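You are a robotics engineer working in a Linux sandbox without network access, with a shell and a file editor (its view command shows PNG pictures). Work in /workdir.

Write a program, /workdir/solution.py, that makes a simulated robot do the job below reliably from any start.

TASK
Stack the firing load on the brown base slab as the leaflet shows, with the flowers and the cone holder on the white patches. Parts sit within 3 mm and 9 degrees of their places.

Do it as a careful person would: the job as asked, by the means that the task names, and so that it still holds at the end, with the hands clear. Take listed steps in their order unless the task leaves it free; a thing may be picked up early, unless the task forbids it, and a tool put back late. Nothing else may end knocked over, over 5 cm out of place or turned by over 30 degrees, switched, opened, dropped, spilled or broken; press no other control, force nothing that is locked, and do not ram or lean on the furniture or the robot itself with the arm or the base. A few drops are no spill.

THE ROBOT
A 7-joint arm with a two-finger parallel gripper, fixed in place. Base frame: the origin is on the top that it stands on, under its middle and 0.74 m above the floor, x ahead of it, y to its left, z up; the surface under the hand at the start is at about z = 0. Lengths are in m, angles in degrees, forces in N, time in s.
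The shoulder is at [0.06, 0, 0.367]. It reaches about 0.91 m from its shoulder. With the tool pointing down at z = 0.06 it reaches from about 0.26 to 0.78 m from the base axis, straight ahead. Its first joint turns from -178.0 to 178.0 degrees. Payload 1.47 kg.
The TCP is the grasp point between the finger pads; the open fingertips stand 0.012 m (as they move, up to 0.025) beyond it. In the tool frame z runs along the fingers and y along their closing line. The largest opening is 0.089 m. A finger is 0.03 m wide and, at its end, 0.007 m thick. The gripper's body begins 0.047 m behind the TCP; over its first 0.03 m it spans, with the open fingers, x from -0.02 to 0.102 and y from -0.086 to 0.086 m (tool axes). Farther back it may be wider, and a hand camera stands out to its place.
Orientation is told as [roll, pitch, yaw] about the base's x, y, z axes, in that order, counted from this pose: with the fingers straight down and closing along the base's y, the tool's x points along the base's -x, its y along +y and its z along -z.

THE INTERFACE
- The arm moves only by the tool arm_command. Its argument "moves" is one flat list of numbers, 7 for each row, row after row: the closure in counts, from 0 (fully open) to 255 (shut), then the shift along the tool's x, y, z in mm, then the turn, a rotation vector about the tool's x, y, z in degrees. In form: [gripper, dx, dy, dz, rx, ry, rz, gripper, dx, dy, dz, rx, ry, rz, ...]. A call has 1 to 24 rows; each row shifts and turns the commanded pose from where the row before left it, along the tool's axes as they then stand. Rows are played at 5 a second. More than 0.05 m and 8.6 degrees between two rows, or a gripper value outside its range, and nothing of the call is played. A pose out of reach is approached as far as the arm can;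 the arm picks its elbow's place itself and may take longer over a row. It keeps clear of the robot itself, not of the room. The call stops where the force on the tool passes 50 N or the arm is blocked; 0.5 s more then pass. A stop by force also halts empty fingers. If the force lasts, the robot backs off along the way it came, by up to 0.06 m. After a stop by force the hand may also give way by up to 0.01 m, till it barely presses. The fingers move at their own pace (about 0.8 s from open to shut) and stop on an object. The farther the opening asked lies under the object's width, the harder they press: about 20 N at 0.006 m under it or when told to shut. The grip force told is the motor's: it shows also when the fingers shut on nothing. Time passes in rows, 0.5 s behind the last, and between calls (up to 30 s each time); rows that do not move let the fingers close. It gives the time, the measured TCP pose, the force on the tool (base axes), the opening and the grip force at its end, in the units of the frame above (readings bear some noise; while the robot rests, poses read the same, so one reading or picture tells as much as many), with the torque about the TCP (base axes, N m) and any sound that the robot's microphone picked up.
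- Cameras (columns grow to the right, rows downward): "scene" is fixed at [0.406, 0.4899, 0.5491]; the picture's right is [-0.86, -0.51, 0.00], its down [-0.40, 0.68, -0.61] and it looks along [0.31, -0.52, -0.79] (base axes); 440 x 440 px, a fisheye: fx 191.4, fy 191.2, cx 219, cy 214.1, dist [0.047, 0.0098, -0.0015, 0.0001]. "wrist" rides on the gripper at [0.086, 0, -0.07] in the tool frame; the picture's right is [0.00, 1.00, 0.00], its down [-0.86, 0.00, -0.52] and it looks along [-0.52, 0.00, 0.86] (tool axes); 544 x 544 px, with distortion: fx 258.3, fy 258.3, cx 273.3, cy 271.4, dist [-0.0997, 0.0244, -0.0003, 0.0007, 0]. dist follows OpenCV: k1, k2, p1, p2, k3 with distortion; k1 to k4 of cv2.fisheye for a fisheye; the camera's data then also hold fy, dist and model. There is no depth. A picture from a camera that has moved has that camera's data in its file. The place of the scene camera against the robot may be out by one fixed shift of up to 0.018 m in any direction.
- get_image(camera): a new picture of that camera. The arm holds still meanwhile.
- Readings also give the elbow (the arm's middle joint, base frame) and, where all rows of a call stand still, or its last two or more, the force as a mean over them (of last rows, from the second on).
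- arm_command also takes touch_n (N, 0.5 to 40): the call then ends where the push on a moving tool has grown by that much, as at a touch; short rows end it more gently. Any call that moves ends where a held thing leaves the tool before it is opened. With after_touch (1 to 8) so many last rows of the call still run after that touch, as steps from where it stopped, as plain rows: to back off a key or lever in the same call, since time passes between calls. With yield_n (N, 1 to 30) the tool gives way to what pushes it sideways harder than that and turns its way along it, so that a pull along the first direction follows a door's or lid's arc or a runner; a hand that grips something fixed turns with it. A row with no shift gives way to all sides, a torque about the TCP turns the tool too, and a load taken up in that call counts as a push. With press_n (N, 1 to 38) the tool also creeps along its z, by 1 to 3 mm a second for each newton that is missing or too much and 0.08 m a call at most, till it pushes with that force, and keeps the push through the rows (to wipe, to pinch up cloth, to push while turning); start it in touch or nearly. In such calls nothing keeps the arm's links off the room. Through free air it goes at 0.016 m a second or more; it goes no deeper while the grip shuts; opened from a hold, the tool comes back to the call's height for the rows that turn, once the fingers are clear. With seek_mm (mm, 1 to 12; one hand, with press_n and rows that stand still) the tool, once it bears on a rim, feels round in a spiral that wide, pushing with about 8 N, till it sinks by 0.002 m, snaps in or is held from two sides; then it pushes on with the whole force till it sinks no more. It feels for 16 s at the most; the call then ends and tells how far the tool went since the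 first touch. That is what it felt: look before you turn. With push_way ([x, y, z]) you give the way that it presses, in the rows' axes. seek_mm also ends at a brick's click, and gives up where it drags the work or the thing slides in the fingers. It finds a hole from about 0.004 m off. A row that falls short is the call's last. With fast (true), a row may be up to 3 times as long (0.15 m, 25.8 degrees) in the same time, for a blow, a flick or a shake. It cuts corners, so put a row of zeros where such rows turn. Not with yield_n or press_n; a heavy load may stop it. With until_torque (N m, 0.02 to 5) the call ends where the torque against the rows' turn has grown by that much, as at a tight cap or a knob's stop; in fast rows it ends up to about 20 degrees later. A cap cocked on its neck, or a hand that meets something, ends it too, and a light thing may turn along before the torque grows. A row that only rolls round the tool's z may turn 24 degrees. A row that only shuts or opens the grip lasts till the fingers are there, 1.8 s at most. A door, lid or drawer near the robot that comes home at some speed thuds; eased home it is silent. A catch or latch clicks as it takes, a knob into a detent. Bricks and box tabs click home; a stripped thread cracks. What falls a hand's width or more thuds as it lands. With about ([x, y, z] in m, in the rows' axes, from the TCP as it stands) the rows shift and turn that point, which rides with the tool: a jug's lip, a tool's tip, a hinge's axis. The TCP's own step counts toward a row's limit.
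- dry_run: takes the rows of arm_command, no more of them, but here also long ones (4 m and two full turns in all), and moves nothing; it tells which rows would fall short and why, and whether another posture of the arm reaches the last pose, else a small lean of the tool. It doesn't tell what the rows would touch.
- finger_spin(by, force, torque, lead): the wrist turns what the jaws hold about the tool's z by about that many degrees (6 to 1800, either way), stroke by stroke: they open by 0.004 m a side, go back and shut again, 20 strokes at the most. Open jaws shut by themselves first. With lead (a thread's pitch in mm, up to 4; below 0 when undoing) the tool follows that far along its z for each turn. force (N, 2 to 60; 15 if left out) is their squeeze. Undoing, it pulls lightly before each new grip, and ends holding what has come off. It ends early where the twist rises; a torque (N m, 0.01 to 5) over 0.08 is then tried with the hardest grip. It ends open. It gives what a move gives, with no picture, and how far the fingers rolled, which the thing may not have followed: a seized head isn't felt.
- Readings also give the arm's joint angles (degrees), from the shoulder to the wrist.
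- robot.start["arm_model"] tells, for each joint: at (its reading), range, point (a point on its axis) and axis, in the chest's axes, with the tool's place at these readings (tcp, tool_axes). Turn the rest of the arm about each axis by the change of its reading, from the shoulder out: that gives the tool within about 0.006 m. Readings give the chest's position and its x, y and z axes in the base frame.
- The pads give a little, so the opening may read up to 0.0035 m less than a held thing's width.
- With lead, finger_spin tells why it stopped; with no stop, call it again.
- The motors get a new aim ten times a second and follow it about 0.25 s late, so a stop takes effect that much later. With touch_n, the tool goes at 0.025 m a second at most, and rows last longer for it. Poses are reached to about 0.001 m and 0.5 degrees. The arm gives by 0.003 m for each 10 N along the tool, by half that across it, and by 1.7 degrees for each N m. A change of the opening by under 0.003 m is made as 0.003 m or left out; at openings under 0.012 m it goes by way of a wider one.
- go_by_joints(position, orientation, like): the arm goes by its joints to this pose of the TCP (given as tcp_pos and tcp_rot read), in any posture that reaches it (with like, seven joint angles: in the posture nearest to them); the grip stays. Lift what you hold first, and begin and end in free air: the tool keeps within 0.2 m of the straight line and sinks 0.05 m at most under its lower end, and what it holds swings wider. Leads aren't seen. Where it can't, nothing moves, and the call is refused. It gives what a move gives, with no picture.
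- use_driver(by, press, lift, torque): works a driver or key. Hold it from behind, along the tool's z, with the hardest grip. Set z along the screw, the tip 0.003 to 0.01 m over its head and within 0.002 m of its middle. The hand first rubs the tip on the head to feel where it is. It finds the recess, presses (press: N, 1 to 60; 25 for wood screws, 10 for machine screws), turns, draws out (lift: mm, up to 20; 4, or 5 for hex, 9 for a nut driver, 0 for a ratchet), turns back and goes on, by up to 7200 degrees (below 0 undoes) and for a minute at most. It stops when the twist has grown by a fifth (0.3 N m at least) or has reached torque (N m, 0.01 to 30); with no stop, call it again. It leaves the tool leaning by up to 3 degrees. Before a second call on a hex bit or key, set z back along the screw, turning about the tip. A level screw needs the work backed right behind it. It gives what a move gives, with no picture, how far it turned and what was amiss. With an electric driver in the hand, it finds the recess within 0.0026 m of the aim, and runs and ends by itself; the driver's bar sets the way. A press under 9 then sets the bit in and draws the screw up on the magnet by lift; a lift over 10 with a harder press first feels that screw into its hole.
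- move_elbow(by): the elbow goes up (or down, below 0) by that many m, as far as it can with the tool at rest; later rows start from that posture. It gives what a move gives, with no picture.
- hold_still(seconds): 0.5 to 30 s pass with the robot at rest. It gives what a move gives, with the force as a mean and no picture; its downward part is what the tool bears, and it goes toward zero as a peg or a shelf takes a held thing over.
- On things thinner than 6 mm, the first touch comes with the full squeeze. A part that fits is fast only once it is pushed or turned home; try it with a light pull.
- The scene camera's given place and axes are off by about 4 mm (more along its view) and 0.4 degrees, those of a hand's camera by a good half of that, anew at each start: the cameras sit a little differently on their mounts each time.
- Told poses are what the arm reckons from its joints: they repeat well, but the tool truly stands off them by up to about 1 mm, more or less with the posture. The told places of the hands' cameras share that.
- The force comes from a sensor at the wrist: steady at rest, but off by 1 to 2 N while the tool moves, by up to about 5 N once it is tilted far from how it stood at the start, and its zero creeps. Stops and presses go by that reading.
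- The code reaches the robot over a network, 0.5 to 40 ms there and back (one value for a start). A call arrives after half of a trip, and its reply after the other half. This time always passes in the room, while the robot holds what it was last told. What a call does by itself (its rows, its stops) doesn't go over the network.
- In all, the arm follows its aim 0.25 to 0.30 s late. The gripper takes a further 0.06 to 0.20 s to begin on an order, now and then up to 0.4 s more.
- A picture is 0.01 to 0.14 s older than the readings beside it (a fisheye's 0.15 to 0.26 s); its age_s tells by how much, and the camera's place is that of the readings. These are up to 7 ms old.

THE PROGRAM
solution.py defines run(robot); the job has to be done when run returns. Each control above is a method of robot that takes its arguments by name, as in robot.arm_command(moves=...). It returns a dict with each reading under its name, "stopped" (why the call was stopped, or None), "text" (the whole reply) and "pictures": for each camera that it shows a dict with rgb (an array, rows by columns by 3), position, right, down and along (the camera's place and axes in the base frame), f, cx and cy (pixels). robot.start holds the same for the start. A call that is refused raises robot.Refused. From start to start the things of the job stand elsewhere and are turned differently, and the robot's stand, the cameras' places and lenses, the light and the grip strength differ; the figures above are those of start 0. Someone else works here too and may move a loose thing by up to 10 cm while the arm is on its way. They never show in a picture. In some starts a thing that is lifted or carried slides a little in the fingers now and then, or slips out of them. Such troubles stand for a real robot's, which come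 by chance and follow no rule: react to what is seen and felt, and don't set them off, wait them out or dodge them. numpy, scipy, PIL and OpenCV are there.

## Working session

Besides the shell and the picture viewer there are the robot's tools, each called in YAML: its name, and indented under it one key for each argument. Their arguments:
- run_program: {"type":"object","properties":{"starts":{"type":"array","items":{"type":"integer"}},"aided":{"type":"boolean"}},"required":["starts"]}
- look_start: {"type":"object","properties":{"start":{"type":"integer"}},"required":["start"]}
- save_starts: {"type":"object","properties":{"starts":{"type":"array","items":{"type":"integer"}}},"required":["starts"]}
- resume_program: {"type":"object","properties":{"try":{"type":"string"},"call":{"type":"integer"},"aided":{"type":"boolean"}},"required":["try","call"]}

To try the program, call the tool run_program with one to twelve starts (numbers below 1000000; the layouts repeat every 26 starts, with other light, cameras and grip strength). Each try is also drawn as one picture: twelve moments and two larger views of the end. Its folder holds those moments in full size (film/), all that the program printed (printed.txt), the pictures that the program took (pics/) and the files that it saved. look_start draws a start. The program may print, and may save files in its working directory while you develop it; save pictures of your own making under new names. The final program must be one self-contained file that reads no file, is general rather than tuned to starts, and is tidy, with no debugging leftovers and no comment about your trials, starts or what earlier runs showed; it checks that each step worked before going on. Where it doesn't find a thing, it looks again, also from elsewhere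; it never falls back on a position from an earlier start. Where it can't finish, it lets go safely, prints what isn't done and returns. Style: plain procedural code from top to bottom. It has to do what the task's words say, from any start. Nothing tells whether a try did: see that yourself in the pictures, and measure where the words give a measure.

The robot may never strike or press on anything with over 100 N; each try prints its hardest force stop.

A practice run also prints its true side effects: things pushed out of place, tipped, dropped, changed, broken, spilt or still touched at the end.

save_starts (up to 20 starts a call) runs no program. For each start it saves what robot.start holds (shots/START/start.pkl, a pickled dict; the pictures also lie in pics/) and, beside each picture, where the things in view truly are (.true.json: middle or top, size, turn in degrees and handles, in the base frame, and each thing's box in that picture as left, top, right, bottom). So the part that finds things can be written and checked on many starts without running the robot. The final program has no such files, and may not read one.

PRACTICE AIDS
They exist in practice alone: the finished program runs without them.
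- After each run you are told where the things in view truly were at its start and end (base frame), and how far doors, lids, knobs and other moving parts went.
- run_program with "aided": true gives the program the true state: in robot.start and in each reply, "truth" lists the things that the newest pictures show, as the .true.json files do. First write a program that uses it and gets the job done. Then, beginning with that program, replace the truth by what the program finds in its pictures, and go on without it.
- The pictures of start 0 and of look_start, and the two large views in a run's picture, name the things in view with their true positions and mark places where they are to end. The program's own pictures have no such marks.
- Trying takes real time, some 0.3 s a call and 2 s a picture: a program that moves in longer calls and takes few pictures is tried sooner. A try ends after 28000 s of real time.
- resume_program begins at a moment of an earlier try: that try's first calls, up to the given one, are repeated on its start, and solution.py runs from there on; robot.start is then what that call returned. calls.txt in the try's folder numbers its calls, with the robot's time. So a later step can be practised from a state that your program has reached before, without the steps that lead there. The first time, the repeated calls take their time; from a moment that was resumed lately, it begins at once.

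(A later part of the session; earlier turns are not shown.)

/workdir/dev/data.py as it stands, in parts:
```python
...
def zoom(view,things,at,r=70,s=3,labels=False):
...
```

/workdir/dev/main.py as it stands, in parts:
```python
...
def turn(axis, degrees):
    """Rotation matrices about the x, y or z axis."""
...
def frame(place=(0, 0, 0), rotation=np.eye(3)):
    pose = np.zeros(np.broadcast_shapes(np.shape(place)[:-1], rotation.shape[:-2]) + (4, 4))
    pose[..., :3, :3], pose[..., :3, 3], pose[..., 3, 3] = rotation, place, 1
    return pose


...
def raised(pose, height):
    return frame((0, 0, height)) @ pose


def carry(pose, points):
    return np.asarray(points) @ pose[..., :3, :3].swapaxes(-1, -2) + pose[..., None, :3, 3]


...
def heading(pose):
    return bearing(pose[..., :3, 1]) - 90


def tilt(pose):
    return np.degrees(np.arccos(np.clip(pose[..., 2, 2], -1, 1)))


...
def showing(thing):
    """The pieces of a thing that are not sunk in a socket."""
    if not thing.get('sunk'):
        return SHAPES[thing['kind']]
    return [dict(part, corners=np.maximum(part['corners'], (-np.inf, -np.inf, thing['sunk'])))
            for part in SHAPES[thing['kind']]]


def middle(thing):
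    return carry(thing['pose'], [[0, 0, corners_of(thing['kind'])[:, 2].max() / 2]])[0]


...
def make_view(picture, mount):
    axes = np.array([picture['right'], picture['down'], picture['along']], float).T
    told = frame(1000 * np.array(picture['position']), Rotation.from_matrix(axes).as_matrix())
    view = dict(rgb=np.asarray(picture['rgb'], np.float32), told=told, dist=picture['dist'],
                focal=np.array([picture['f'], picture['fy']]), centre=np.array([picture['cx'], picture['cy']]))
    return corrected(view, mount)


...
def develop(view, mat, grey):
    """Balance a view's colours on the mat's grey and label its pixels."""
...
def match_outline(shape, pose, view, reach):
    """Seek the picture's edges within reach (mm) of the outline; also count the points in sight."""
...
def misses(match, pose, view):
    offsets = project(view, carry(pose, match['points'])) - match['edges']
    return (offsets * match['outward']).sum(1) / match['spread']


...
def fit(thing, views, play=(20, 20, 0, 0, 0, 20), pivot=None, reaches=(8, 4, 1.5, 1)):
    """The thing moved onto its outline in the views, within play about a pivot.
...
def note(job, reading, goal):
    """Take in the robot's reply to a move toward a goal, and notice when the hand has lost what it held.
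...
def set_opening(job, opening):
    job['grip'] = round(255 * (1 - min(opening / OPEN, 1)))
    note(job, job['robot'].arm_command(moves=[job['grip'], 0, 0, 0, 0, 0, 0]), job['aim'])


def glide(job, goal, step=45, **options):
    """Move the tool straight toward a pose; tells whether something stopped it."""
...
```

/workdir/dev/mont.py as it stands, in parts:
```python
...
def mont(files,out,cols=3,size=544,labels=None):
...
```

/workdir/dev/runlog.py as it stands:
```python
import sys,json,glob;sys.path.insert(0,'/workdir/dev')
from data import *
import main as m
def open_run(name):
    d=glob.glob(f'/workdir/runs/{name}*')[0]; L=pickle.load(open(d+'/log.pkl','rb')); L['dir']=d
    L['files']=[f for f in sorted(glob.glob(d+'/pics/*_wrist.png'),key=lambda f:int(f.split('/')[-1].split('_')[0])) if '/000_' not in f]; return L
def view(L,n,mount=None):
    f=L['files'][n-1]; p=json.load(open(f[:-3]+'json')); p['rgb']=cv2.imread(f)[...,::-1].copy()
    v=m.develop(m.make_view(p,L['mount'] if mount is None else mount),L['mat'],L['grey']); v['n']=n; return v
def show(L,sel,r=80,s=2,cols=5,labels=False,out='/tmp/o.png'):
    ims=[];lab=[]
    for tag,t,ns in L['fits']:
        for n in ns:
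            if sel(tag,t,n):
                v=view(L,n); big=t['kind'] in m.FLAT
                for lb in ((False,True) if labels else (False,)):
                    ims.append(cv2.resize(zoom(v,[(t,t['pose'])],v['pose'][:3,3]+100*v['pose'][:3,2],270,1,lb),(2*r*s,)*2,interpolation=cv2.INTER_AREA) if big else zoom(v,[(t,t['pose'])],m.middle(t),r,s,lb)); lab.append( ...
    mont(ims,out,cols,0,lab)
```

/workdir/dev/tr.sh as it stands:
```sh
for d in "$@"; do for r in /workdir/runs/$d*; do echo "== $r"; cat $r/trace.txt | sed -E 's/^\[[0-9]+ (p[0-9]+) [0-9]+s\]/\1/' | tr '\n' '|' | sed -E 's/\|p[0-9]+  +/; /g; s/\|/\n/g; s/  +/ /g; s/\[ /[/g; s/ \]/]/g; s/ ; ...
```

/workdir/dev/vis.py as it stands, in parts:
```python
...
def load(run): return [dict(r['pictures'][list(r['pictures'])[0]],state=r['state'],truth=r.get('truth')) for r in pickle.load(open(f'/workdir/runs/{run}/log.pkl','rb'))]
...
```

run_program:
  starts: [0,9]
  aided: true

```text
start 0: the program ran to its end; ended at 254 s after 171 calls; force stops 0; side effects: none; picture: runs/014_start0/film.png
truly, at the start (base frame, m): kiln base slab middle [0.562, -0.016, 0.026], turned -43.0 degrees; tall kiln prop middle [0.482, -0.117, 0.056], turned -102.0 degrees; tall kiln prop middle [0.348, 0.187, 0.056], turned 81.0 degrees; tall kiln prop middle [0.295, 0.234, 0.056], turned -99.0 degrees; kiln shelf board middle [0.791, -0.1, 0.029], turned 135.0 degrees; short kiln prop middle [0.282, 0.081, 0.047], turned -109.0 degrees; short kiln prop middle [0.387, 0.404, 0.047], turned -93.0 degrees; short kiln prop middle [0.259, 0.141, 0.047], turned -28.0 degrees; kiln shelf board middle [0.674, -0.217, 0.029], turned 135.0 degrees; unfired rose middle [0.389, 0.227, 0.03], turned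 135.0 degrees; unfired dahlia middle [0.308, 0.326, 0.028], turned 4.0 degrees; unfired peony middle [0.577, 0.199, 0.03], turned -107.0 degrees; cone holder middle [0.633, 0.096, 0.02], turned 135.0 degrees; green firing cone middle [0.408, 0.324, 0.041], turned 135.0 degrees; white firing cone middle [0.507, 0.225, 0.041], turned 135.0 degrees; blue firing cone middle [0.458, 0.274, 0.041], turned 135.0 degrees
truly, at the end (base frame, m): kiln base slab middle [0.562, -0.016, 0.026], turned -43.0 degrees; tall kiln prop middle [0.482, -0.117, 0.056], turned -102.0 degrees; tall kiln prop middle [0.596, 0.02, 0.074], turned -107.0 degrees; tall kiln prop middle [0.295, 0.234, 0.056], turned -99.0 degrees; kiln shelf board middle [0.791, -0.1, 0.029], turned 135.0 degrees; short kiln prop middle [0.282, 0.081, 0.047], turned -109.0 degrees; short kiln prop middle [0.387, 0.404, 0.047], turned -93.0 degrees; short kiln prop middle [0.259, 0.141, 0.047], turned -28.0 degrees; kiln shelf board middle [0.674, -0.217, 0.029], turned 135.0 degrees; unfired rose middle [0.622, -0.033, 0.048], turned -1.0 degrees; unfired dahlia middle [0.308, 0.326, 0.028], turned 4.0 degrees; unfired peony middle [0.577, 0.199, 0.03], turned -107.0 degrees; cone holder middle [0.535, -0.049, 0.038], turned -43.0 degrees; green firing cone middle [0.514, -0.028, 0.063], turned -43.0 degrees; white firing cone middle [0.535, -0.048, 0.063], turned -43.0 degrees; blue firing cone middle [0.557, -0.069, 0.063], turned -42.0 degrees
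Setback: the holder slipped out of the fingers
calls 171 pics 43 382s {'arm_command': 196, 'go_by_joints': 124, 'get_image': 35}

start 9: the program ran to its end; ended at 220 s after 164 calls; force stops 0; side effects: none; picture: runs/014_start9/film.png
truly, at the start (base frame, m): kiln base slab middle [0.43, -0.421, 0.026], turned 90.0 degrees; tall kiln prop middle [0.601, -0.226, 0.056], turned -66.0 degrees; tall kiln prop middle [0.326, -0.028, 0.056], turned -124.0 degrees; tall kiln prop middle [0.36, -0.112, 0.056], turned -96.0 degrees; kiln shelf board middle [0.533, -0.671, 0.029], turned 90.0 degrees; short kiln prop middle [0.299, -0.317, 0.047], turned -95.0 degrees; short kiln prop middle [0.601, -0.151, 0.047], turned -111.0 degrees; short kiln prop middle [0.392, -0.052, 0.047], turned -99.0 degrees; kiln shelf board middle [0.368, -0.671, 0.029], turned 90.0 degrees; unfired rose middle [0.606, -0.029, 0.03], turned 90.0 degrees; unfired dahlia middle [0.464, -0.081, 0.028], turned 114.0 degrees; unfired peony middle [0.516, -0.002, 0.03], turned -45.0 degrees; cone holder middle [0.559, -0.501, 0.02], turned -47.0 degrees; green firing cone middle [0.563, -0.101, 0.041], turned 90.0 degrees; white firing cone middle [0.563, -0.241, 0.041], turned 90.0 degrees; blue firing cone middle [0.563, -0.171, 0.041], turned 90.0 degrees
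truly, at the end (base frame, m): kiln base slab middle [0.43, -0.421, 0.026], turned 90.0 degrees; tall kiln prop middle [0.38, -0.421, 0.074], turned -72.0 degrees; tall kiln prop middle [0.326, -0.028, 0.056], turned -124.0 degrees; tall kiln prop middle [0.36, -0.112, 0.056], turned -96.0 degrees; kiln shelf board middle [0.533, -0.671, 0.029], turned 90.0 degrees; short kiln prop middle [0.299, -0.317, 0.047], turned -95.0 degrees; short kiln prop middle [0.601, -0.151, 0.047], turned -111.0 degrees; short kiln prop middle [0.392, -0.052, 0.047], turned -99.0 degrees; kiln shelf board middle [0.368, -0.671, 0.029], turned 90.0 degrees; unfired rose middle [0.403, -0.366, 0.048], turned 78.0 degrees; unfired dahlia middle [0.464, -0.081, 0.028], turned 114.0 degrees; unfired peony middle [0.516, -0.002, 0.03], turned -45.0 degrees; cone holder middle [0.473, -0.422, 0.038], turned 90.0 degrees; green firing cone middle [0.472, -0.451, 0.063], turned 90.0 degrees; white firing cone middle [0.476, -0.42, 0.063], turned -30.0 degrees; blue firing cone middle [0.476, -0.391, 0.063], turned -31.0 degrees
calls 164 pics 39 335s {'arm_command': 196, 'go_by_joints': 89, 'get_image': 29}
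```

```bash
cd /workdir/dev; sh tr.sh 014; ls -l --time-style=full-iso ../runs/014*/trace.txt; python - <<'E'
from runlog import *
for r in ('014_start0','014_start9'):
    L=open_run(r); E=np.array([e for c,s,e,p in L['err'] if not s and np.linalg.norm(e)<5]); print(r,len(E),E.mean(0),E.std(0),np.percentile(np.linalg.norm(E,axis=1),[50,90,99]))
E
```

```text
== /workdir/runs/014_start0
p9 survey 19
p13 mount [-0.55, -1.43, -2.54, -0.0, 0.29, 0.06]
p16 study rose s0.80 tilt 0
p16 PICK rose [389 226 30] y-146 p0; rose s0.89/19 [-0.3 -0.6]; w39.9; hand s1.00 [0.1 -0.3 0.]; slab s0.62 [-0.2 0.]; gap 0.4 [0.2 0.4]; slab s0.70 [0.5 0.1]; rose s1.00/19 [0.5 0.6]; off [-0. 0.]
p19 PICK holder [633 96 19] y-45 p0; holder s0.95 [-0.4 0.9]
p20 STOP arm_command stopped in row 3: the held thing left the tool; the commanded pose is now the measured one
p20 ## Setback: the holder slipped out of the fingers
p20 CHECK; slab s0.92 [-0.3 -0.]; rose s0.83/27 [0.2 -0.1]
p28 survey 19
p28 PICK holder [632 96 19] y-45 p0; holder s0.96 [0.2 0.6]; w26.0; hand s0.70 [-0. -0. -0.5]; slab s0.64 [-0.2 -0.4]; gap -0.5 [0.6 0.2]; slab s0.61 [0.6 0.5]; holder s0.94 [0.9 -0.6]; off [1. 0.2]
p31 PICK green [410 325 41] y-105 p0; green s0.96 [0. 0.5]; w13.6; hand s0.64 [0. 0. 0.6]; holder s0.92 [-0.5 -0.3]; gap -0.3 [0.1 0.2]; slab s0.75 [-0.6 -0.2]; holder s0.76 [0.7 0.4]; green s0.88 [-0.3 -1.6]; off [1.3 -0.6]
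p34 PICK white [509 227 41] y-45 p0; white s0.90 [-0.9 -0.]; w13.6; hand s0.19 [0. 0. 0.]; holder s0.91 [0.1 -0.1]; gap 0.0 [0.3 -0.1]; slab s0.66 [0.8 0.2]; holder s0.71 [0.1 -0.2]; white s0.86 [1.1 -0.7]; off [2.1 0.3]
p37 PICK blue [459 276 41] y-46 p0; blue s0.92 [-2.2 0.1]; w13.9; hand s0.55 [1.9 -0.5 0.8] ry-2.1; holder s0.86 [-0.8 -0.4]; gap 0.9 [0.2 -0.2]; slab s0.72 [-0.4 -0.1]; holder s0.50 [0.4 0.1]; blue s0.91 [1.4 -1.8]; off [2.9 -0.6]
p40 PICK tall [348 187 56] y-214 p0; tall s0.86 [0.2 -0.]; w24.8; hand s0.51 [0. -0. 0.1]; slab s0.84 [-0.7 0.4]; gap 0.3 [0.4 -0.5]; slab s0.78 [0.8 -0.1]; tall s0.96 [0.3 -0.3]; off [0.5 -0.]
calls 171 pics 43 382s {'arm_command': 196, 'go_by_joints': 124, 'get_image': 35}
== /workdir/runs/014_start9
p9 survey 19
p13 mount [-0.04, -1.04, 0.58, -0.34, -0.13, 0.03]
p16 study rose s0.72 tilt 0
p16 PICK rose [605 -29 30] y-258 p0; rose s0.58/19 [0.3 0.]; w44.8; hand s1.00 [0.5 -0.3 0.]; slab s0.79 [-0.1 0.2]; gap -0.2 [-0.3 -0.3]; slab s0.74 [0.2 -0.]; rose s0.95/21 [-0.1 -0.8]; off [-0.8 0.1]
p19 PICK holder [560 -500 19] y-227 p0; holder s0.94 [0.1 0.1]; w25.9; hand s0.75 [0. -0. 0.8]; slab s0.72 [-0.2 0.3]; gap 0.4 [0.1 -0.6]; slab s0.63 [-0. -0.4]; holder s0.94 [0.1 -0.5]; off [-0.5 -0.1]
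p22 PICK green [566 -101 41] y87 p0; green s0.92 [0. -0.4]; w13.5; hand s0.72 [2.1 0.8 0.2] ry-2.2; holder s0.88 [0.2 -0.2]; gap 0.2 [0. -0.6]; slab s0.66 [0.2 -0.6]; holder s0.63 [0.6 -0.9]
p25 CHECK; slab s0.74 [-0.2 0.2]; holder s0.80 [0.3 -0.]; rose s0.92/32 [-0.1 -0.]; green s0.90 [-0.4 -0.9]; off [-0.2 0.6]
p27 PICK holder [474 -423 37] y-270 p0; holder s0.70 [-0.1 -0.]; w25.9; hand s0.13 [0. 0. 0.]; slab s0.70 [0.1 -0.3]; gap 0.5 [-0.3 -0.2]; slab s0.61 [0.1 0.3]; holder s0.66 [-0.6 -0.1]; off [-0.1 0.6]
p30 PICK white [566 -240 41] y-152 p0; white s0.93/28 [-0.2 -0.2]; w14.0; hand s0.04 [0. 0. 0.]; holder s0.50 [0. 0.5]; gap -0.3 [0.2 0.2]; slab s0.63 [0.2 0.2]; holder s0.39 [1. -1.3]; white s0.62 [-0.6 0.6]; off [-0.6 -0.4]
p33 PICK blue [566 -171 41] y-152 p-12; blue s0.90 [-0. 0.3]; w14.0; hand s0.49 [0. -0. -1.3]; holder s0.55 [0.1 0.1]; gap -0.8 [-0.1 0.5]; slab s0.73 [0.1 0.2]; holder s0.38 [-0.3 -0.8]; blue s0.83 [0.5 -0.2]; off [-1.3 -0.4]
p36 PICK tall [602 -225 56] y-264 p0; tall s0.63 [-0.1 -0.7]; w24.3; hand s0.52 [0. 0. -0.1]; slab s0.58 [-0.5 -0.3]; gap -0.1 [0.3 -0.8]; slab s0.65 [-0.1 -0.3]; tall s0.78 [-0.3 0.2]; off [0.2 0.3]
calls 164 pics 39 335s {'arm_command': 196, 'go_by_joints': 89, 'get_image': 29}
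-rw-r--r-- 1 agent agent 2684 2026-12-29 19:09:14.062540751 +0000 ../runs/014_start0/trace.txt
-rw-r--r-- 1 agent agent 2792 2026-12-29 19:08:26.770902090 +0000 ../runs/014_start9/trace.txt
014_start0 121 [ 0.02  0.03 -0.01] [0.45 0.38 0.32] [0.54 0.97 1.52]
014_start9 118 [-0.06  0.09 -0.02] [0.42 0.49 0.6 ] [0.61 1.21 3.3 ]
```

```bash
cd /workdir/dev; cat > t_cmp.py <<'E'
from runlog import *
L=open_run(sys.argv[1]); lo,hi=int(sys.argv[2]),int(sys.argv[3])
ax=m.Rotation.from_matrix(np.array([[0,1,0],[-0.857,0,-0.515],[-0.515,0,0.857]]).T).as_matrix()
S=[t for t in L['things'] if t['kind']=='slab'][0]['pose']; S=[t['pose'] for tag,t,ns in L['fits'] if t['kind']=='slab'][0]; Si=np.linalg.inv(S); last=0
for tag,t,ns in L['fits']:
    if not lo<=ns[0]<=hi: continue
    c=m.middle(t) if 'cone' not in t['kind'] else m.carry(t['pose'],[(0,2.33,29.1)])[0]
    tr=min(L['truth'][ns[0]],key=lambda o:np.linalg.norm(np.array(o['centre'])*1000-c)); e=np.array(tr['centre'])*1000
    if ns[0]!=last:
        v=view(L,ns[0]); tool=Si@v['told']@np.linalg.inv(m.frame((86,0,-70),ax)); print(f"\n{ns[0]} tool {tool[:2,3].round(1)} h{m.heading(tool):.0f}",end=' '); last=ns[0]
    print(f"| {tag[0]} {t['kind'][:5]} {m.carry(Si,[c])[0,:2].round(1)} T{m.carry(Si,[e])[0,:2].round(1)}"+(f" t{tr['tilt']} dz{e[2]-c[2]:.1f}" if tag=='hand' else ''),end=' ')
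E
python t_cmp.py 014_start0 30 40 | sed -E 's/ +/ /g'; python t_cmp.py 014_start9 21 36 | sed -E 's/ +/ /g'; python - <<'E'
from runlog import *
L=open_run('014_start0')
show(L,lambda tag,t,n:n in (33,34,36,37,39,40) and (t['kind']=='holder' or tag=='hand'),r=75,s=2,cols=5)
E
```

```text
30 tool [ -0.2 -42. ] h-180 | h holde [ -0.1 -41.8] T[ 0.4 -42.2] t0 dz1.3 | r slab [ 0.2 -0.3] T[ 0.1 -0.4] 
31 tool [ -0.3 -41.9] h-180 | r slab [0.3 0.5] T[ 0.1 -0.4] | r holde [ 1.2 -41.3] T[ 1.8 -42.2] 
32 tool [-340.3 149.3] h-63 | r green [-343. 146.5] T[-343.1 146.3] 
33 tool [-30.6 -43.5] h-240 | h green [-28.4 -40.7] T[-28.6 -41.6] t0 dz-0.1 | r holde [ 1.1 -41.8] T[ 1.8 -42.2] 
34 tool [-31.2 -44.5] h-240 | r slab [ 0. -0.] T[ 0.1 -0.4] | r holde [ 1.1 -41.6] T[ 1.8 -42.2] | r green [-27.7 -42.4] T[-27.9 -42.4] 
35 tool [-201.6 140.2] h-3 | r white [-203.6 139.8] T[-203.2 140.2] 
36 tool [ 0.5 -41.2] h-180 | h white [ 0.7 -41.2] T[ 1.2 -41.5] t0 dz-0.4 | r holde [ 1.2 -41.7] T[ 1.8 -42.2] 
37 tool [ 0.6 -41.5] h-180 | r slab [0.5 0.6] T[ 0.1 -0.4] | r holde [ 1.8 -41.1] T[ 1.8 -42.2] | r white [ 2.5 -40.9] T[ 1.8 -42.2] 
38 tool [-272.3 142.6] h-3 | r blue [-274.6 141.7] T[-272.4 143.2] 
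39 tool [ 30.4 -41.6] h-180 | h blue [ 29.8 -40.8] T[ 29.5 -41.3] t2 dz-0.8 | r holde [ 1.5 -42. ] T[ 1.8 -42.2] 
40 tool [ 29.1 -41.4] h-180 | r slab [0.2 0.2] T[ 0.1 -0.4] | r holde [ 1.5 -42. ] T[ 2.5 -43. ] | r blue [ 32.1 -42.2] T[ 32.2 -42.9] 
21 tool [ -0.9 -42.3] h-180 | h holde [ -0.2 -42.5] T[ -0.4 -41. ] t0 dz0.3 | r slab [ 0.3 -0. ] T[-0.3 1. ] 
22 tool [ -0.1 -41.5] h-180 | r slab [-0.1 0. ] T[-0.3 1. ] | r holde [ -0.6 -42.1] T[ -0.4 -41. ] 
23 tool [ 320.3 -132.9] h-3 | r green [ 319.2 -133. ] T[ 319.4 -132.7] 
24 tool [-29. -41.9] h0 | h green [-28.3 -41.4] T[-28.4 -40.9] t1 dz-0.4 | r holde [ -0.8 -42.3] T[ -0.4 -41. ] 
25 tool [-29.2 -41.4] h-0 | r slab [-0.6 -0.2] T[-0.3 1. ] | r holde [ -2.2 -43.2] T[ -1.4 -42. ] 
26 tool [10.1 -8.1] h-39 | r slab [-0.4 -0.1] T[-0.3 1. ] | r holde [ -2.1 -43.4] T[ -1.4 -42. ] | r rose [53.7 28.2] T[54.7 27.9] | r green [-31.3 -42.5] T[-31.4 -41.9] 
28 tool [ -1.7 -42.4] h-0 | r holde [ -2.1 -43.2] T[ -1.4 -42. ] 
29 tool [ -1.4 -41.6] h-0 | h holde [ -0.7 -42. ] T[ -0.4 -41. ] t0 dz-0.5 | r slab [-0.7 -0.2] T[-0.3 1. ] 
30 tool [ -0.5 -41.3] h0 | r slab [-0.4 -0.3] T[-0.3 1. ] | r holde [ -0.4 -41.7] T[ -0.4 -41. ] 
31 tool [ 177.3 -135.9] h-242 | r white [ 180. -132.6] T[ 179.4 -132.4] 
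32 tool [ -0.3 -41.8] h0 | h white [ 1.5 -45.3] T[ 0.6 -44. ] t2 dz0.5 | r holde [ 0.1 -41.7] T[ -0.4 -41. ] 
33 tool [ -0.3 -41.5] h-0 | r slab [-0.2 -0.5] T[-0.3 1. ] | r holde [ -1.1 -43. ] T[ -1.4 -42. ] | r white [ 1.1 -46.1] T[ 0.6 -45. ] 
34 tool [ 245.8 -133.6] h-242 | r blue [ 250.1 -132.9] T[ 249.4 -132.5] 
35 tool [ 30.9 -42.6] h0 | h blue [ 31. -46.3] T[ 29.6 -45. ] t0 dz1.3 | r holde [ -1. -43.1] T[ -1.4 -42. ] 
36 tool [ 30.5 -41.6] h-0 | r slab [-0. -0.6] T[-0.3 1. ] | r holde [ -1.6 -42.9] T[ -1.4 -42. ] | r blue [ 29.7 -46.2] T[ 29.6 -45. ] 
```

View /tmp/o.png

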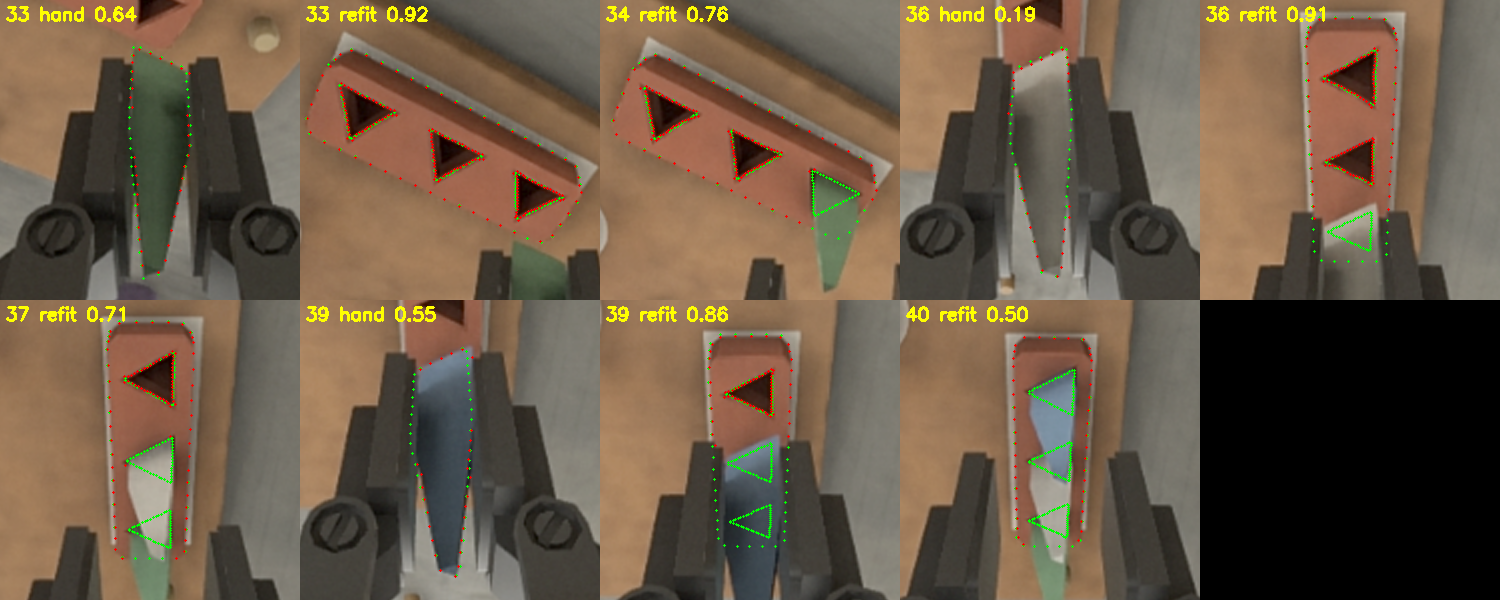

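```bash
cd /workdir/dev; python - <<'E'
from runlog import *
ax=m.Rotation.from_matrix(np.array([[0,1,0],[-0.857,0,-0.515],[-0.515,0,0.857]]).T).as_matrix()
for r in ('014_start0','014_start9'):
    L=open_run(r); calls=[int(l.split()[0]) for l in open(L['dir']+'/calls.txt') if 'get_image' in l]
    E={c:(e,p) for c,s,e,p in L['err']}; A=[];B=[]
    for n,c in enumerate(calls,1):
        if c-1 not in E: continue
        p=json.load(open(L['files'][n-1][:-3]+'json')); v=m.make_view(dict(p,rgb=np.zeros((1,1,3))),np.zeros(6)); tool=v['told']@np.linalg.inv(m.frame((86,0,-70),ax))
        e,pos=E[c-1]; A.append((tool[:3,3]-pos)@tool[:3,:3]); B.append((tool[:3,3]-(pos-e))@tool[:3,:3])
    A=np.array(A);B=np.array(B); print(r,'cam-reading',A.mean(0),A.std(0),'cam-goal',np.median(B,0),B.std(0))
print(p)
L=open_run('014_start0')
show(L,lambda tag,t,n:n in (37,39,40) and (t['kind']=='holder'),r=75,s=3,cols=3,labels=True)
E
```

```text
014_start0 cam-reading [-0.5   0.07  0.01] [0.27 0.33 0.17] cam-goal [-0.39  0.18  0.  ] [0.42 0.59 0.28]
014_start9 cam-reading [-0.45  0.16  0.03] [0.34 0.2  0.18] cam-goal [-0.55  0.22 -0.02] [0.52 0.51 0.68]
{'position': [0.3808, -0.5066, 0.2174], 'right': [-1.0, 0.0004, -0.001], 'down': [-0.0001, 0.8568, 0.5158], 'along': [0.001, 0.5158, -0.8568], 'f': 258.3, 'cx': 273.3, 'cy': 271.4, 'fy': 258.3, 'dist': [-0.0997, 0.0244, -0.0003, 0.0007, 0], 'model': 'radial', 'age_s': 0.023}
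```

View /tmp/o.png

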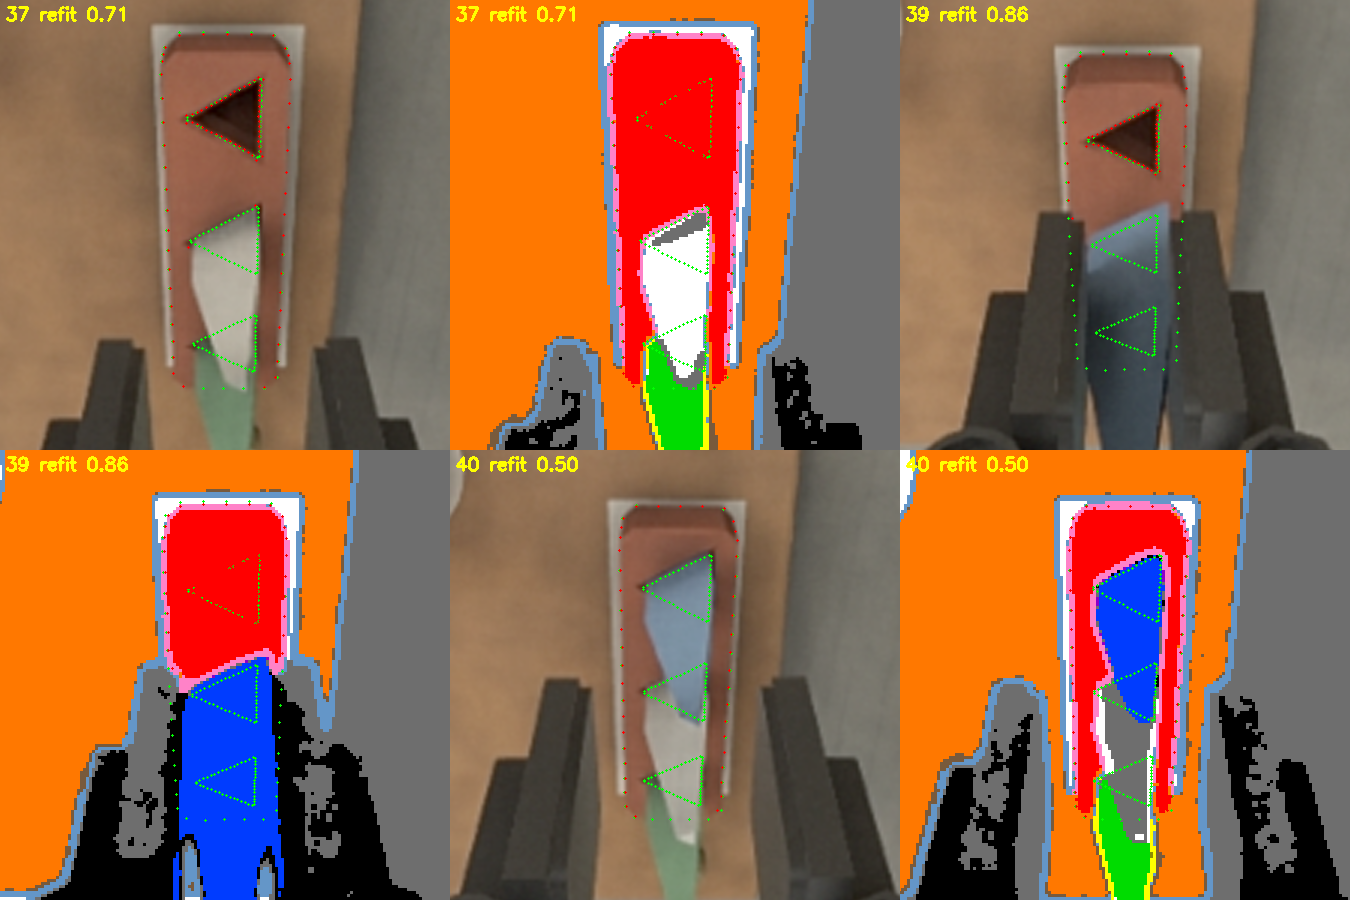

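```bash
cd /workdir; awk '{printf "%s:%s:%s ", $1,$2,substr($4,1,3)}' runs/014_start0/calls.txt | tr ' ' '\n' | sed -n 136,156p | tr '\n' ' '; echo; grep -n -A12 'PICK blue' runs/014_start0/trace.txt | cut -c1-60
cat > solution.py <<'E'
import sys,time,pickle; sys.path.insert(0,'/workdir/dev')
import numpy as np, main as m
np.set_printoptions(precision=1,suppress=True,linewidth=200)
def run(robot):
    job = dict(robot=robot, held=None, grip=255, grey=None, mount=np.zeros(6), failed=[], things=[])
    m.note(job,robot.start,np.eye(4))
    out=open('o.txt','w')
    def rep(tag):
        r=robot.get_image(camera='wrist'); T=[(t['name'][:4],t['centre'],t['tilt']) for t in r['truth'] if 'blue' in t['name'] or 'holder' in t['name']]
        print(tag,job['tool'][:3,3],round(m.tilt(job['tool']),1),bool(job['stopped']),r.get('ft_force'),T,file=out)
    rep('start')
    for d in (4,3,3,4,8):
        m.glide(job,m.raised(job['aim'],-d),step=3,touch_n=4); rep('down')
        if job['stopped']: break
    m.set_opening(job,26); rep('open')
    m.glide(job,m.raised(job['aim'],50),step=15); rep('up')
    out.close()
E
```

```text
136:202.5:arm 137:203.3:arm 138:206.7:go_ 139:207.5:arm 140:207.6:get 141:208.5:arm 142:211.5:arm 143:212.7:arm 144:213.9:arm 145:214.9:arm 146:218.3:go_ 147:220.2:arm 148:220.2:get 149:222.4:arm 150:224.5:arm 151:225.7:arm 152:227.1:arm 153:227.1:get 154:231.6:arm 155:232.4:arm 156:234.1:go_ 
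50:[135 p37 201s] PICK blue [459 276  41] y-46 p-0 
51-[140 p38 208s]   blue s0.92 [-2.2  0.1]
52-[144 p38 214s]  w13.9
53-[148 p39 220s]  hand s0.55 [ 1.9 -0.5  0.8] ry-2.1
54-[148 p39 220s]   holder s0.86 [-0.8 -0.4]
55-[150 p39 224s]  gap 0.9 [ 0.2 -0.2] 
56-[153 p40 227s]   slab s0.72 [-0.4 -0.1]
57-[153 p40 227s]   holder s0.50 [0.4 0.1]
58-[153 p40 227s]   blue s0.91 [ 1.4 -1.8]
59-[153 p40 227s]  off [ 2.9 -0.6]
60-[153 p40 227s] PICK tall [348 187  56] y-214 p-0 
61-[158 p41 235s]   tall s0.86 [ 0.2 -0. ]
62-[162 p41 241s]  w24.8
```

resume_program:
  try: "014_start0"
  call: 149
  aided: true

```text
start 0: the program ran to its end; ended at 230 s after 15 calls; force stops 0; side effects: none; picture: runs/015_start0/film.png
truly, at the start (base frame, m): kiln base slab middle [0.562, -0.016, 0.026], turned -43.0 degrees; tall kiln prop middle [0.482, -0.117, 0.056], turned -102.0 degrees; tall kiln prop middle [0.348, 0.187, 0.056], turned 81.0 degrees; tall kiln prop middle [0.295, 0.234, 0.056], turned -99.0 degrees; kiln shelf board middle [0.791, -0.1, 0.029], turned 135.0 degrees; short kiln prop middle [0.282, 0.081, 0.047], turned -109.0 degrees; short kiln prop middle [0.387, 0.404, 0.047], turned -93.0 degrees; short kiln prop middle [0.259, 0.141, 0.047], turned -28.0 degrees; kiln shelf board middle [0.674, -0.217, 0.029], turned 135.0 degrees; unfired rose middle [0.389, 0.227, 0.03], turned 135.0 degrees; unfired dahlia middle [0.308, 0.326, 0.028], turned 4.0 degrees; unfired peony middle [0.577, 0.199, 0.03], turned -107.0 degrees; cone holder middle [0.633, 0.096, 0.02], turned 135.0 degrees; green firing cone middle [0.408, 0.324, 0.041], turned 135.0 degrees; white firing cone middle [0.507, 0.225, 0.041], turned 135.0 degrees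; blue firing cone middle [0.458, 0.274, 0.041], turned 135.0 degrees
truly, at the end (base frame, m): kiln base slab middle [0.562, -0.016, 0.026], turned -43.0 degrees; tall kiln prop middle [0.482, -0.117, 0.056], turned -102.0 degrees; tall kiln prop middle [0.348, 0.187, 0.056], turned 81.0 degrees; tall kiln prop middle [0.295, 0.234, 0.056], turned -99.0 degrees; kiln shelf board middle [0.791, -0.1, 0.029], turned 135.0 degrees; short kiln prop middle [0.282, 0.081, 0.047], turned -109.0 degrees; short kiln prop middle [0.387, 0.404, 0.047], turned -93.0 degrees; short kiln prop middle [0.259, 0.141, 0.047], turned -28.0 degrees; kiln shelf board middle [0.674, -0.217, 0.029], turned 135.0 degrees; unfired rose middle [0.622, -0.033, 0.048], turned -1.0 degrees; unfired dahlia middle [0.308, 0.326, 0.028], turned 4.0 degrees; unfired peony middle [0.577, 0.199, 0.03], turned -107.0 degrees; cone holder middle [0.535, -0.048, 0.038], turned -43.0 degrees; green firing cone middle [0.513, -0.028, 0.063], turned -43.0 degrees; white firing cone middle [0.535, -0.048, 0.063], turned -43.0 degrees; blue firing cone middle [0.556, -0.068, 0.063], turned -42.0 degrees
```

```bash
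cd /workdir/dev; cat ../runs/015_start0/o.txt; python - <<'E'
from runlog import *
L=open_run('014_start0')
fs=sorted(glob.glob('/workdir/runs/015_start0/pics/*_wrist.png')); print([f[-14:] for f in fs][-9:])
hold=[t for tag,t,ns in L['fits'] if t['kind']=='holder' and ns[0]==39][0]
ims=[];lab=[]
for f in fs[-8:]:
    p=json.load(open(f[:-3]+'json')); p['rgb']=cv2.imread(f)[...,::-1].copy(); v=m.develop(m.make_view(p,L['mount']),L['mat'],L['grey'])
    ims.append(zoom(v,[(hold,hold['pose'])],m.carry(hold['pose'],[(29,0,20)])[0],55,3)); lab.append(f[-14:-10])
for tag,t,ns in L['fits']:
    if ns[0] in (38,35): ims.append(zoom(view(L,ns[0]),[(t,t['pose'])],m.middle(t),33,5)); lab.append(str(ns))
mont(ims,'/tmp/o.png',5,0,lab)
E
```

```text
start [556.5 -67.1  88.4] 178.0 False None [('cone', [0.535, -0.048, 0.038], 0), ('blue', [0.556, -0.067, 0.078], 4)]
down [555.8 -66.9  84. ] 178.0 False None [('cone', [0.535, -0.048, 0.038], 0), ('blue', [0.555, -0.066, 0.074], 4)]
down [556.4 -66.6  81.6] 178.0 False None [('cone', [0.535, -0.048, 0.038], 0), ('blue', [0.556, -0.066, 0.071], 4)]
down [555.7 -66.9  77.8] 178.0 False None [('cone', [0.535, -0.048, 0.038], 0), ('blue', [0.555, -0.066, 0.068], 4)]
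down [556.4 -66.8  74.6] 178.0 False None [('cone', [0.535, -0.048, 0.038], 0), ('blue', [0.556, -0.066, 0.064], 4)]
down [556.  -66.8  73.4] 178.0 True None [('cone', [0.535, -0.048, 0.038], 0), ('blue', [0.555, -0.066, 0.063], 4)]
open [556.  -66.8  73.4] 178.0 False None [('cone', [0.535, -0.048, 0.038], 0), ('blue', [0.556, -0.068, 0.063], 0)]
up [555.5 -66.9 123.3] 178.0 False None [('cone', [0.535, -0.048, 0.038], 0), ('blue', [0.556, -0.068, 0.063], 0)]
['/178_wrist.png', '/180_wrist.png', '/182_wrist.png', '/184_wrist.png', '/186_wrist.png', '/188_wrist.png', '/190_wrist.png', '/193_wrist.png']
```

View /tmp/o.png

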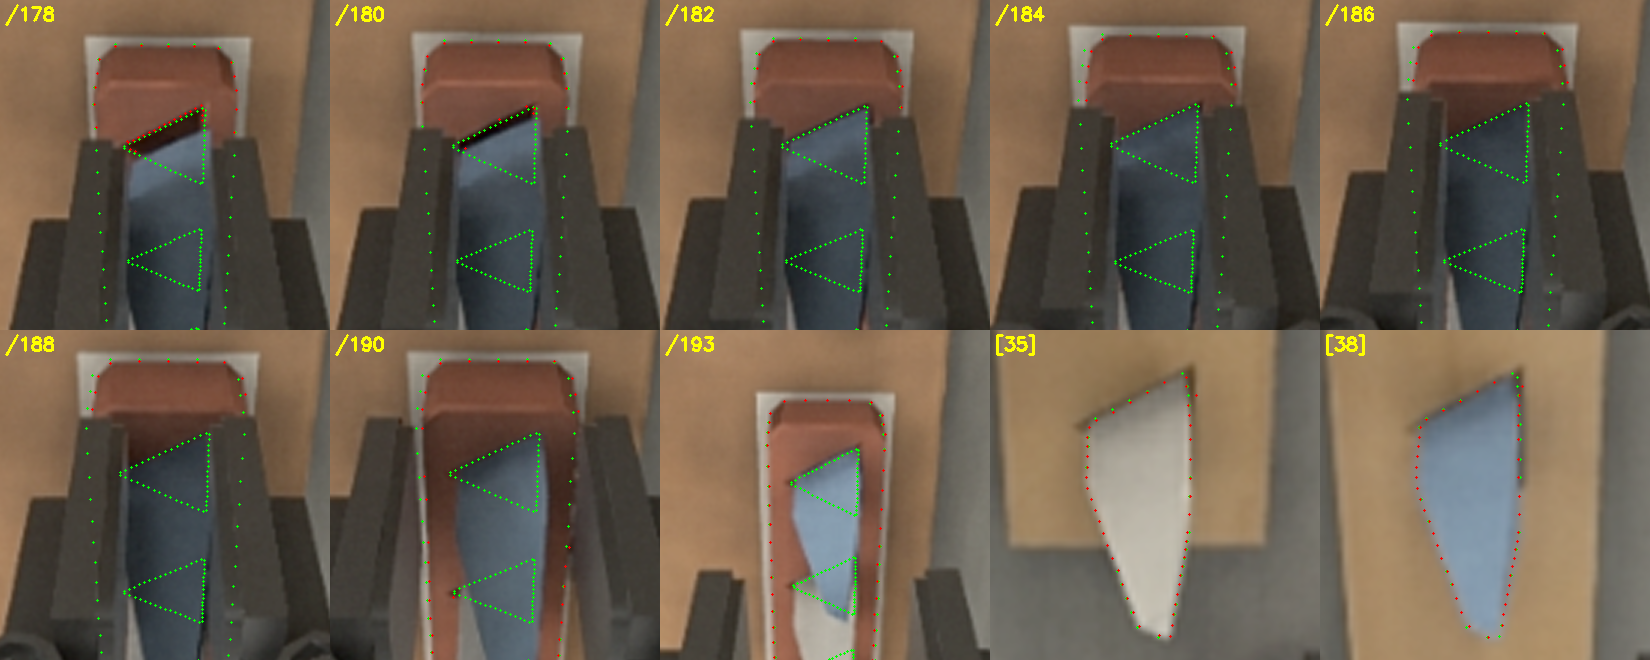

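```bash
cd /workdir/dev; python - <<'E'
from runlog import *
L=open_run('014_start0')
ax=m.Rotation.from_matrix(np.array([[0,1,0],[-0.857,0,-0.515],[-0.515,0,0.857]]).T).as_matrix()
t=[t for tag,t,ns in L['fits'] if tag=='hand' and ns[0]==39][0]
v=view(L,39); tool=v['told']@np.linalg.inv(m.frame((86.5,0,-70),ax)); R=m.turn('z',m.heading(tool)); pivot=m.frame(m.carry(tool,[(0,0,12)])[0],R)
up=m.frame(t['pose'][:3,3],m.turn('z',m.heading(t['pose'])))
ims=[];lab=[]
for ry in (-4,-2,0,2,4):
    f=m.fit(dict(t,pose=pivot@m.frame(rotation=m.turn('y',ry))@np.linalg.inv(pivot)@up),[v],(5,1,5,1,0,3),pivot,(4,2,1,1))
    a=m.match_outline(m.showing(f),f['pose'],v,1); e=m.misses(a,f['pose'],v)
    print(ry,f"{f['support']:.2f}",m.carry(np.linalg.inv(pivot)@f['pose'],[(0,0,0),(0,0,58)]).ravel(),len(e),np.sqrt(np.mean(e**2)).round(2),e.mean().round(2))
    ims.append(zoom(v,[(f,f['pose'])],m.middle(t),65,4)[:,130:-130].copy()); lab.append(str(ry))
mont(ims,'/tmp/o2.png',5,0,lab)
E
```

```text
-4 0.55 [ -0.93   2.6  -24.04  -5.     1.11  33.8 ] 30 1.03 0.56
-2 0.57 [  0.4    2.35 -25.79  -1.65   1.28  32.17] 24 0.58 0.19
0 0.51 [  1.82   2.3  -27.73   1.81   1.33  30.26] 30 0.73 0.01
2 0.55 [  2.72   2.81 -29.33   4.73   1.26  28.62] 31 0.69 0.1
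4 0.53 [  3.75   2.83 -30.84   7.8    1.3   27.  ] 31 0.72 -0.02
```

```bash
cd /workdir/dev; python - <<'E'
from runlog import *
ax=m.Rotation.from_matrix(np.array([[0,1,0],[-0.857,0,-0.515],[-0.515,0,0.857]]).T).as_matrix()
for r in ('014_start0','014_start9'):
    L=open_run(r); C=[l.split() for l in open(L['dir']+'/calls.txt')]; calls=[int(l[0]) for l in C if 'get_image' in l]
    E={c:(e,p) for c,s,e,p in L['err']}; out=[]
    for n,c in enumerate(calls,1):
        if n<17 or c-2 not in E: continue
        p=json.load(open(L['files'][n-1][:-3]+'json')); v=m.make_view(dict(p,rgb=np.zeros((1,1,3))),np.zeros(6)); tool=v['told']@np.linalg.inv(m.frame((86.5,-0.1,-70),ax))
        e,pos=E[c-1]; out.append(f"{n}:age{p['age_s']:.2f} dz{pos[2]-E[c-2][1][2]:.0f}/{float(C[c-2][1])-float(C[c-3][1]):.1f}s e{np.round(e,1)} c{np.round(tool[:3,3]-pos+e,1)}")
    print(r); print(' | '.join(out).replace('  ',' ').replace('[ ','['))
E
```

```text
014_start0
17:age0.12 dz-56/1.0s e[0.2 -0.2 0.2] c[-0.3 -1.1 0.4] | 18:age0.11 dz-54/1.1s e[0.5 0.1 0.3] c[0.7 0.9 0.3] | 19:age0.12 dz50/1.4s e[-0.1 0.2 -0.3] c[0.6 0.9 0.1] | 20:age0.11 dz-35/0.9s e[0.3 -0.3 0.1] c[1.1 -0.8 0.1] | 21:age0.13 dz-81/4.9s e[-0.2 -0.1 -0.3] c[-0.1 0.9 -0.4] | 29:age0.12 dz-36/1.0s e[-1. -0.2 -0.1] c[0.3 -1.3 -0. ] | 30:age0.10 dz-74/1.0s e[-0.1 0.  0. ] c[-0.7 0.3 -0.1] | 31:age0.13 dz50/1.4s e[-0.8 0.3 0.2] c[-1.3 0.8 0.4] | 32:age0.13 dz-24/0.8s e[0.1 0.9 0. ] c[-0. -0.8 -0.2] | 33:age0.11 dz-45/1.0s e[0.3 0.3 0.4] c[0.6 1. 0.3] | 34:age0.13 dz50/1.4s e[-1. -0.2 0. ] c[-0.4 0.4 -0. ] | 35:age0.13 dz-44/0.8s e[0.6 -0.3 0.1] c[1.3 -1.3 -0.1] | 36:age0.11 dz-45/1.0s e[0.4 0.2 0.3] c[-0.3 0.7 0.3] | 37:age0.10 dz50/1.4s e[-0.5 -0. -0.3] c[-0.9 0.6 -0.1] | 38:age0.12 dz-43/0.8s e[0.2 -0.3 0.2] c[0.5 -1.1 -0.3] |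 39:age0.12 dz-46/1.9s e[0.1 -0.5 -0.1] c[-0.7 -0.2 -0.3] | 40:age0.12 dz50/1.4s e[-0.7 1.3 0.1] c[-1.3 1.7 -0. ] | 41:age0.10 dz-15/0.8s e[0.2 0.6 0. ] c[-0.5 0.8 0. ] | 42:age0.11 dz-63/1.0s e[0.2 0. 0.2] c[1.1 -1.  0.2] | 43:age0.11 dz49/1.4s e[-0.7 0.2 -0.5] c[0.3 -0.8 -0.4]
014_start9
17:age0.04 dz-36/0.8s e[-0.3 0. -0.2] c[-0.7 0.7 -0.1] | 18:age0.05 dz-73/1.7s e[0.6 0.2 0.6] c[0.2 0.8 0.4] | 19:age0.02 dz49/1.3s e[-0.1 0.5 -0.9] c[-0.3 1.3 -0.9] | 20:age0.03 dz-32/0.7s e[1.1 -1.4 3.6] c[-0. -1.1 3.4] | 21:age0.03 dz-73/1.0s e[0.3 -0. -0.4] c[0.2 -1.4 -0. ] | 22:age0.03 dz49/1.3s e[-0.4 1.1 -0.6] c[-0.6 -0.2 -0.3] | 23:age0.04 dz-43/1.5s e[0. 0.5 0. ] c[-0.1 1.1 -0.1] | 24:age0.04 dz-65/1.7s e[0.4 -0.3 0.1] c[0. 0.4 0.1] | 25:age0.04 dz49/1.4s e[-0.8 1.1 -0.8] c[-1.2 1.4 -0.8] | 26:age0.03 dz39/1.4s e[-0.6 0.2 0.6] c[-0.3 0.7 0.3] | 28:age0.03 dz-39/0.8s e[-0.7 0.2 -0.6] c[-1.  0.8 -0.6] | 29:age0.02 dz-0/0.7s e[-0. -0.3 0.2] c[-0.5 0.3 0. ] | 30:age0.03 dz49/1.3s e[-0.4 0.8 -0.8] c[-0.6 1.5 -0.9] | 31:age0.02 dz-45/0.8s e[0.2 -0.3 -0.3] c[-0.8 -1.1 -0.1] | 32:age0.05 dz-45/1.0s e[-0.2 -0.1 0.4] c[-0.3 0.7 0.3] | 33:age0.03 dz50/1.3s e[-0.7 -0.5 -0.6] c[-0.8 0.5 -0.7] | 34:age0.04 dz-41/0.9s e[0.5 -0.2 0.3] c[-0.9 -1.1 -0.1] | 35:age0.05 dz-44/0.9s e[0.4 0.4 -0.1] c[0.1 1.3 -0.3] | 36:age0.04 dz50/1.3s e[-1. -0.5 -0.5] c[-1.1 0.5 -0.7] | 37:age0.03 dz-15/1.5s e[0.3 0.1 0.3] c[-0.1 0.8 0.2] | 38:age0.03 dz-64/0.9s e[0.3 0.3 -0.3] c[-0.  0.9 -0.3] | 39:age0.02 dz50/1.3s e[0. 0.5 0.3] c[-0.4 1.3 0. ]
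```

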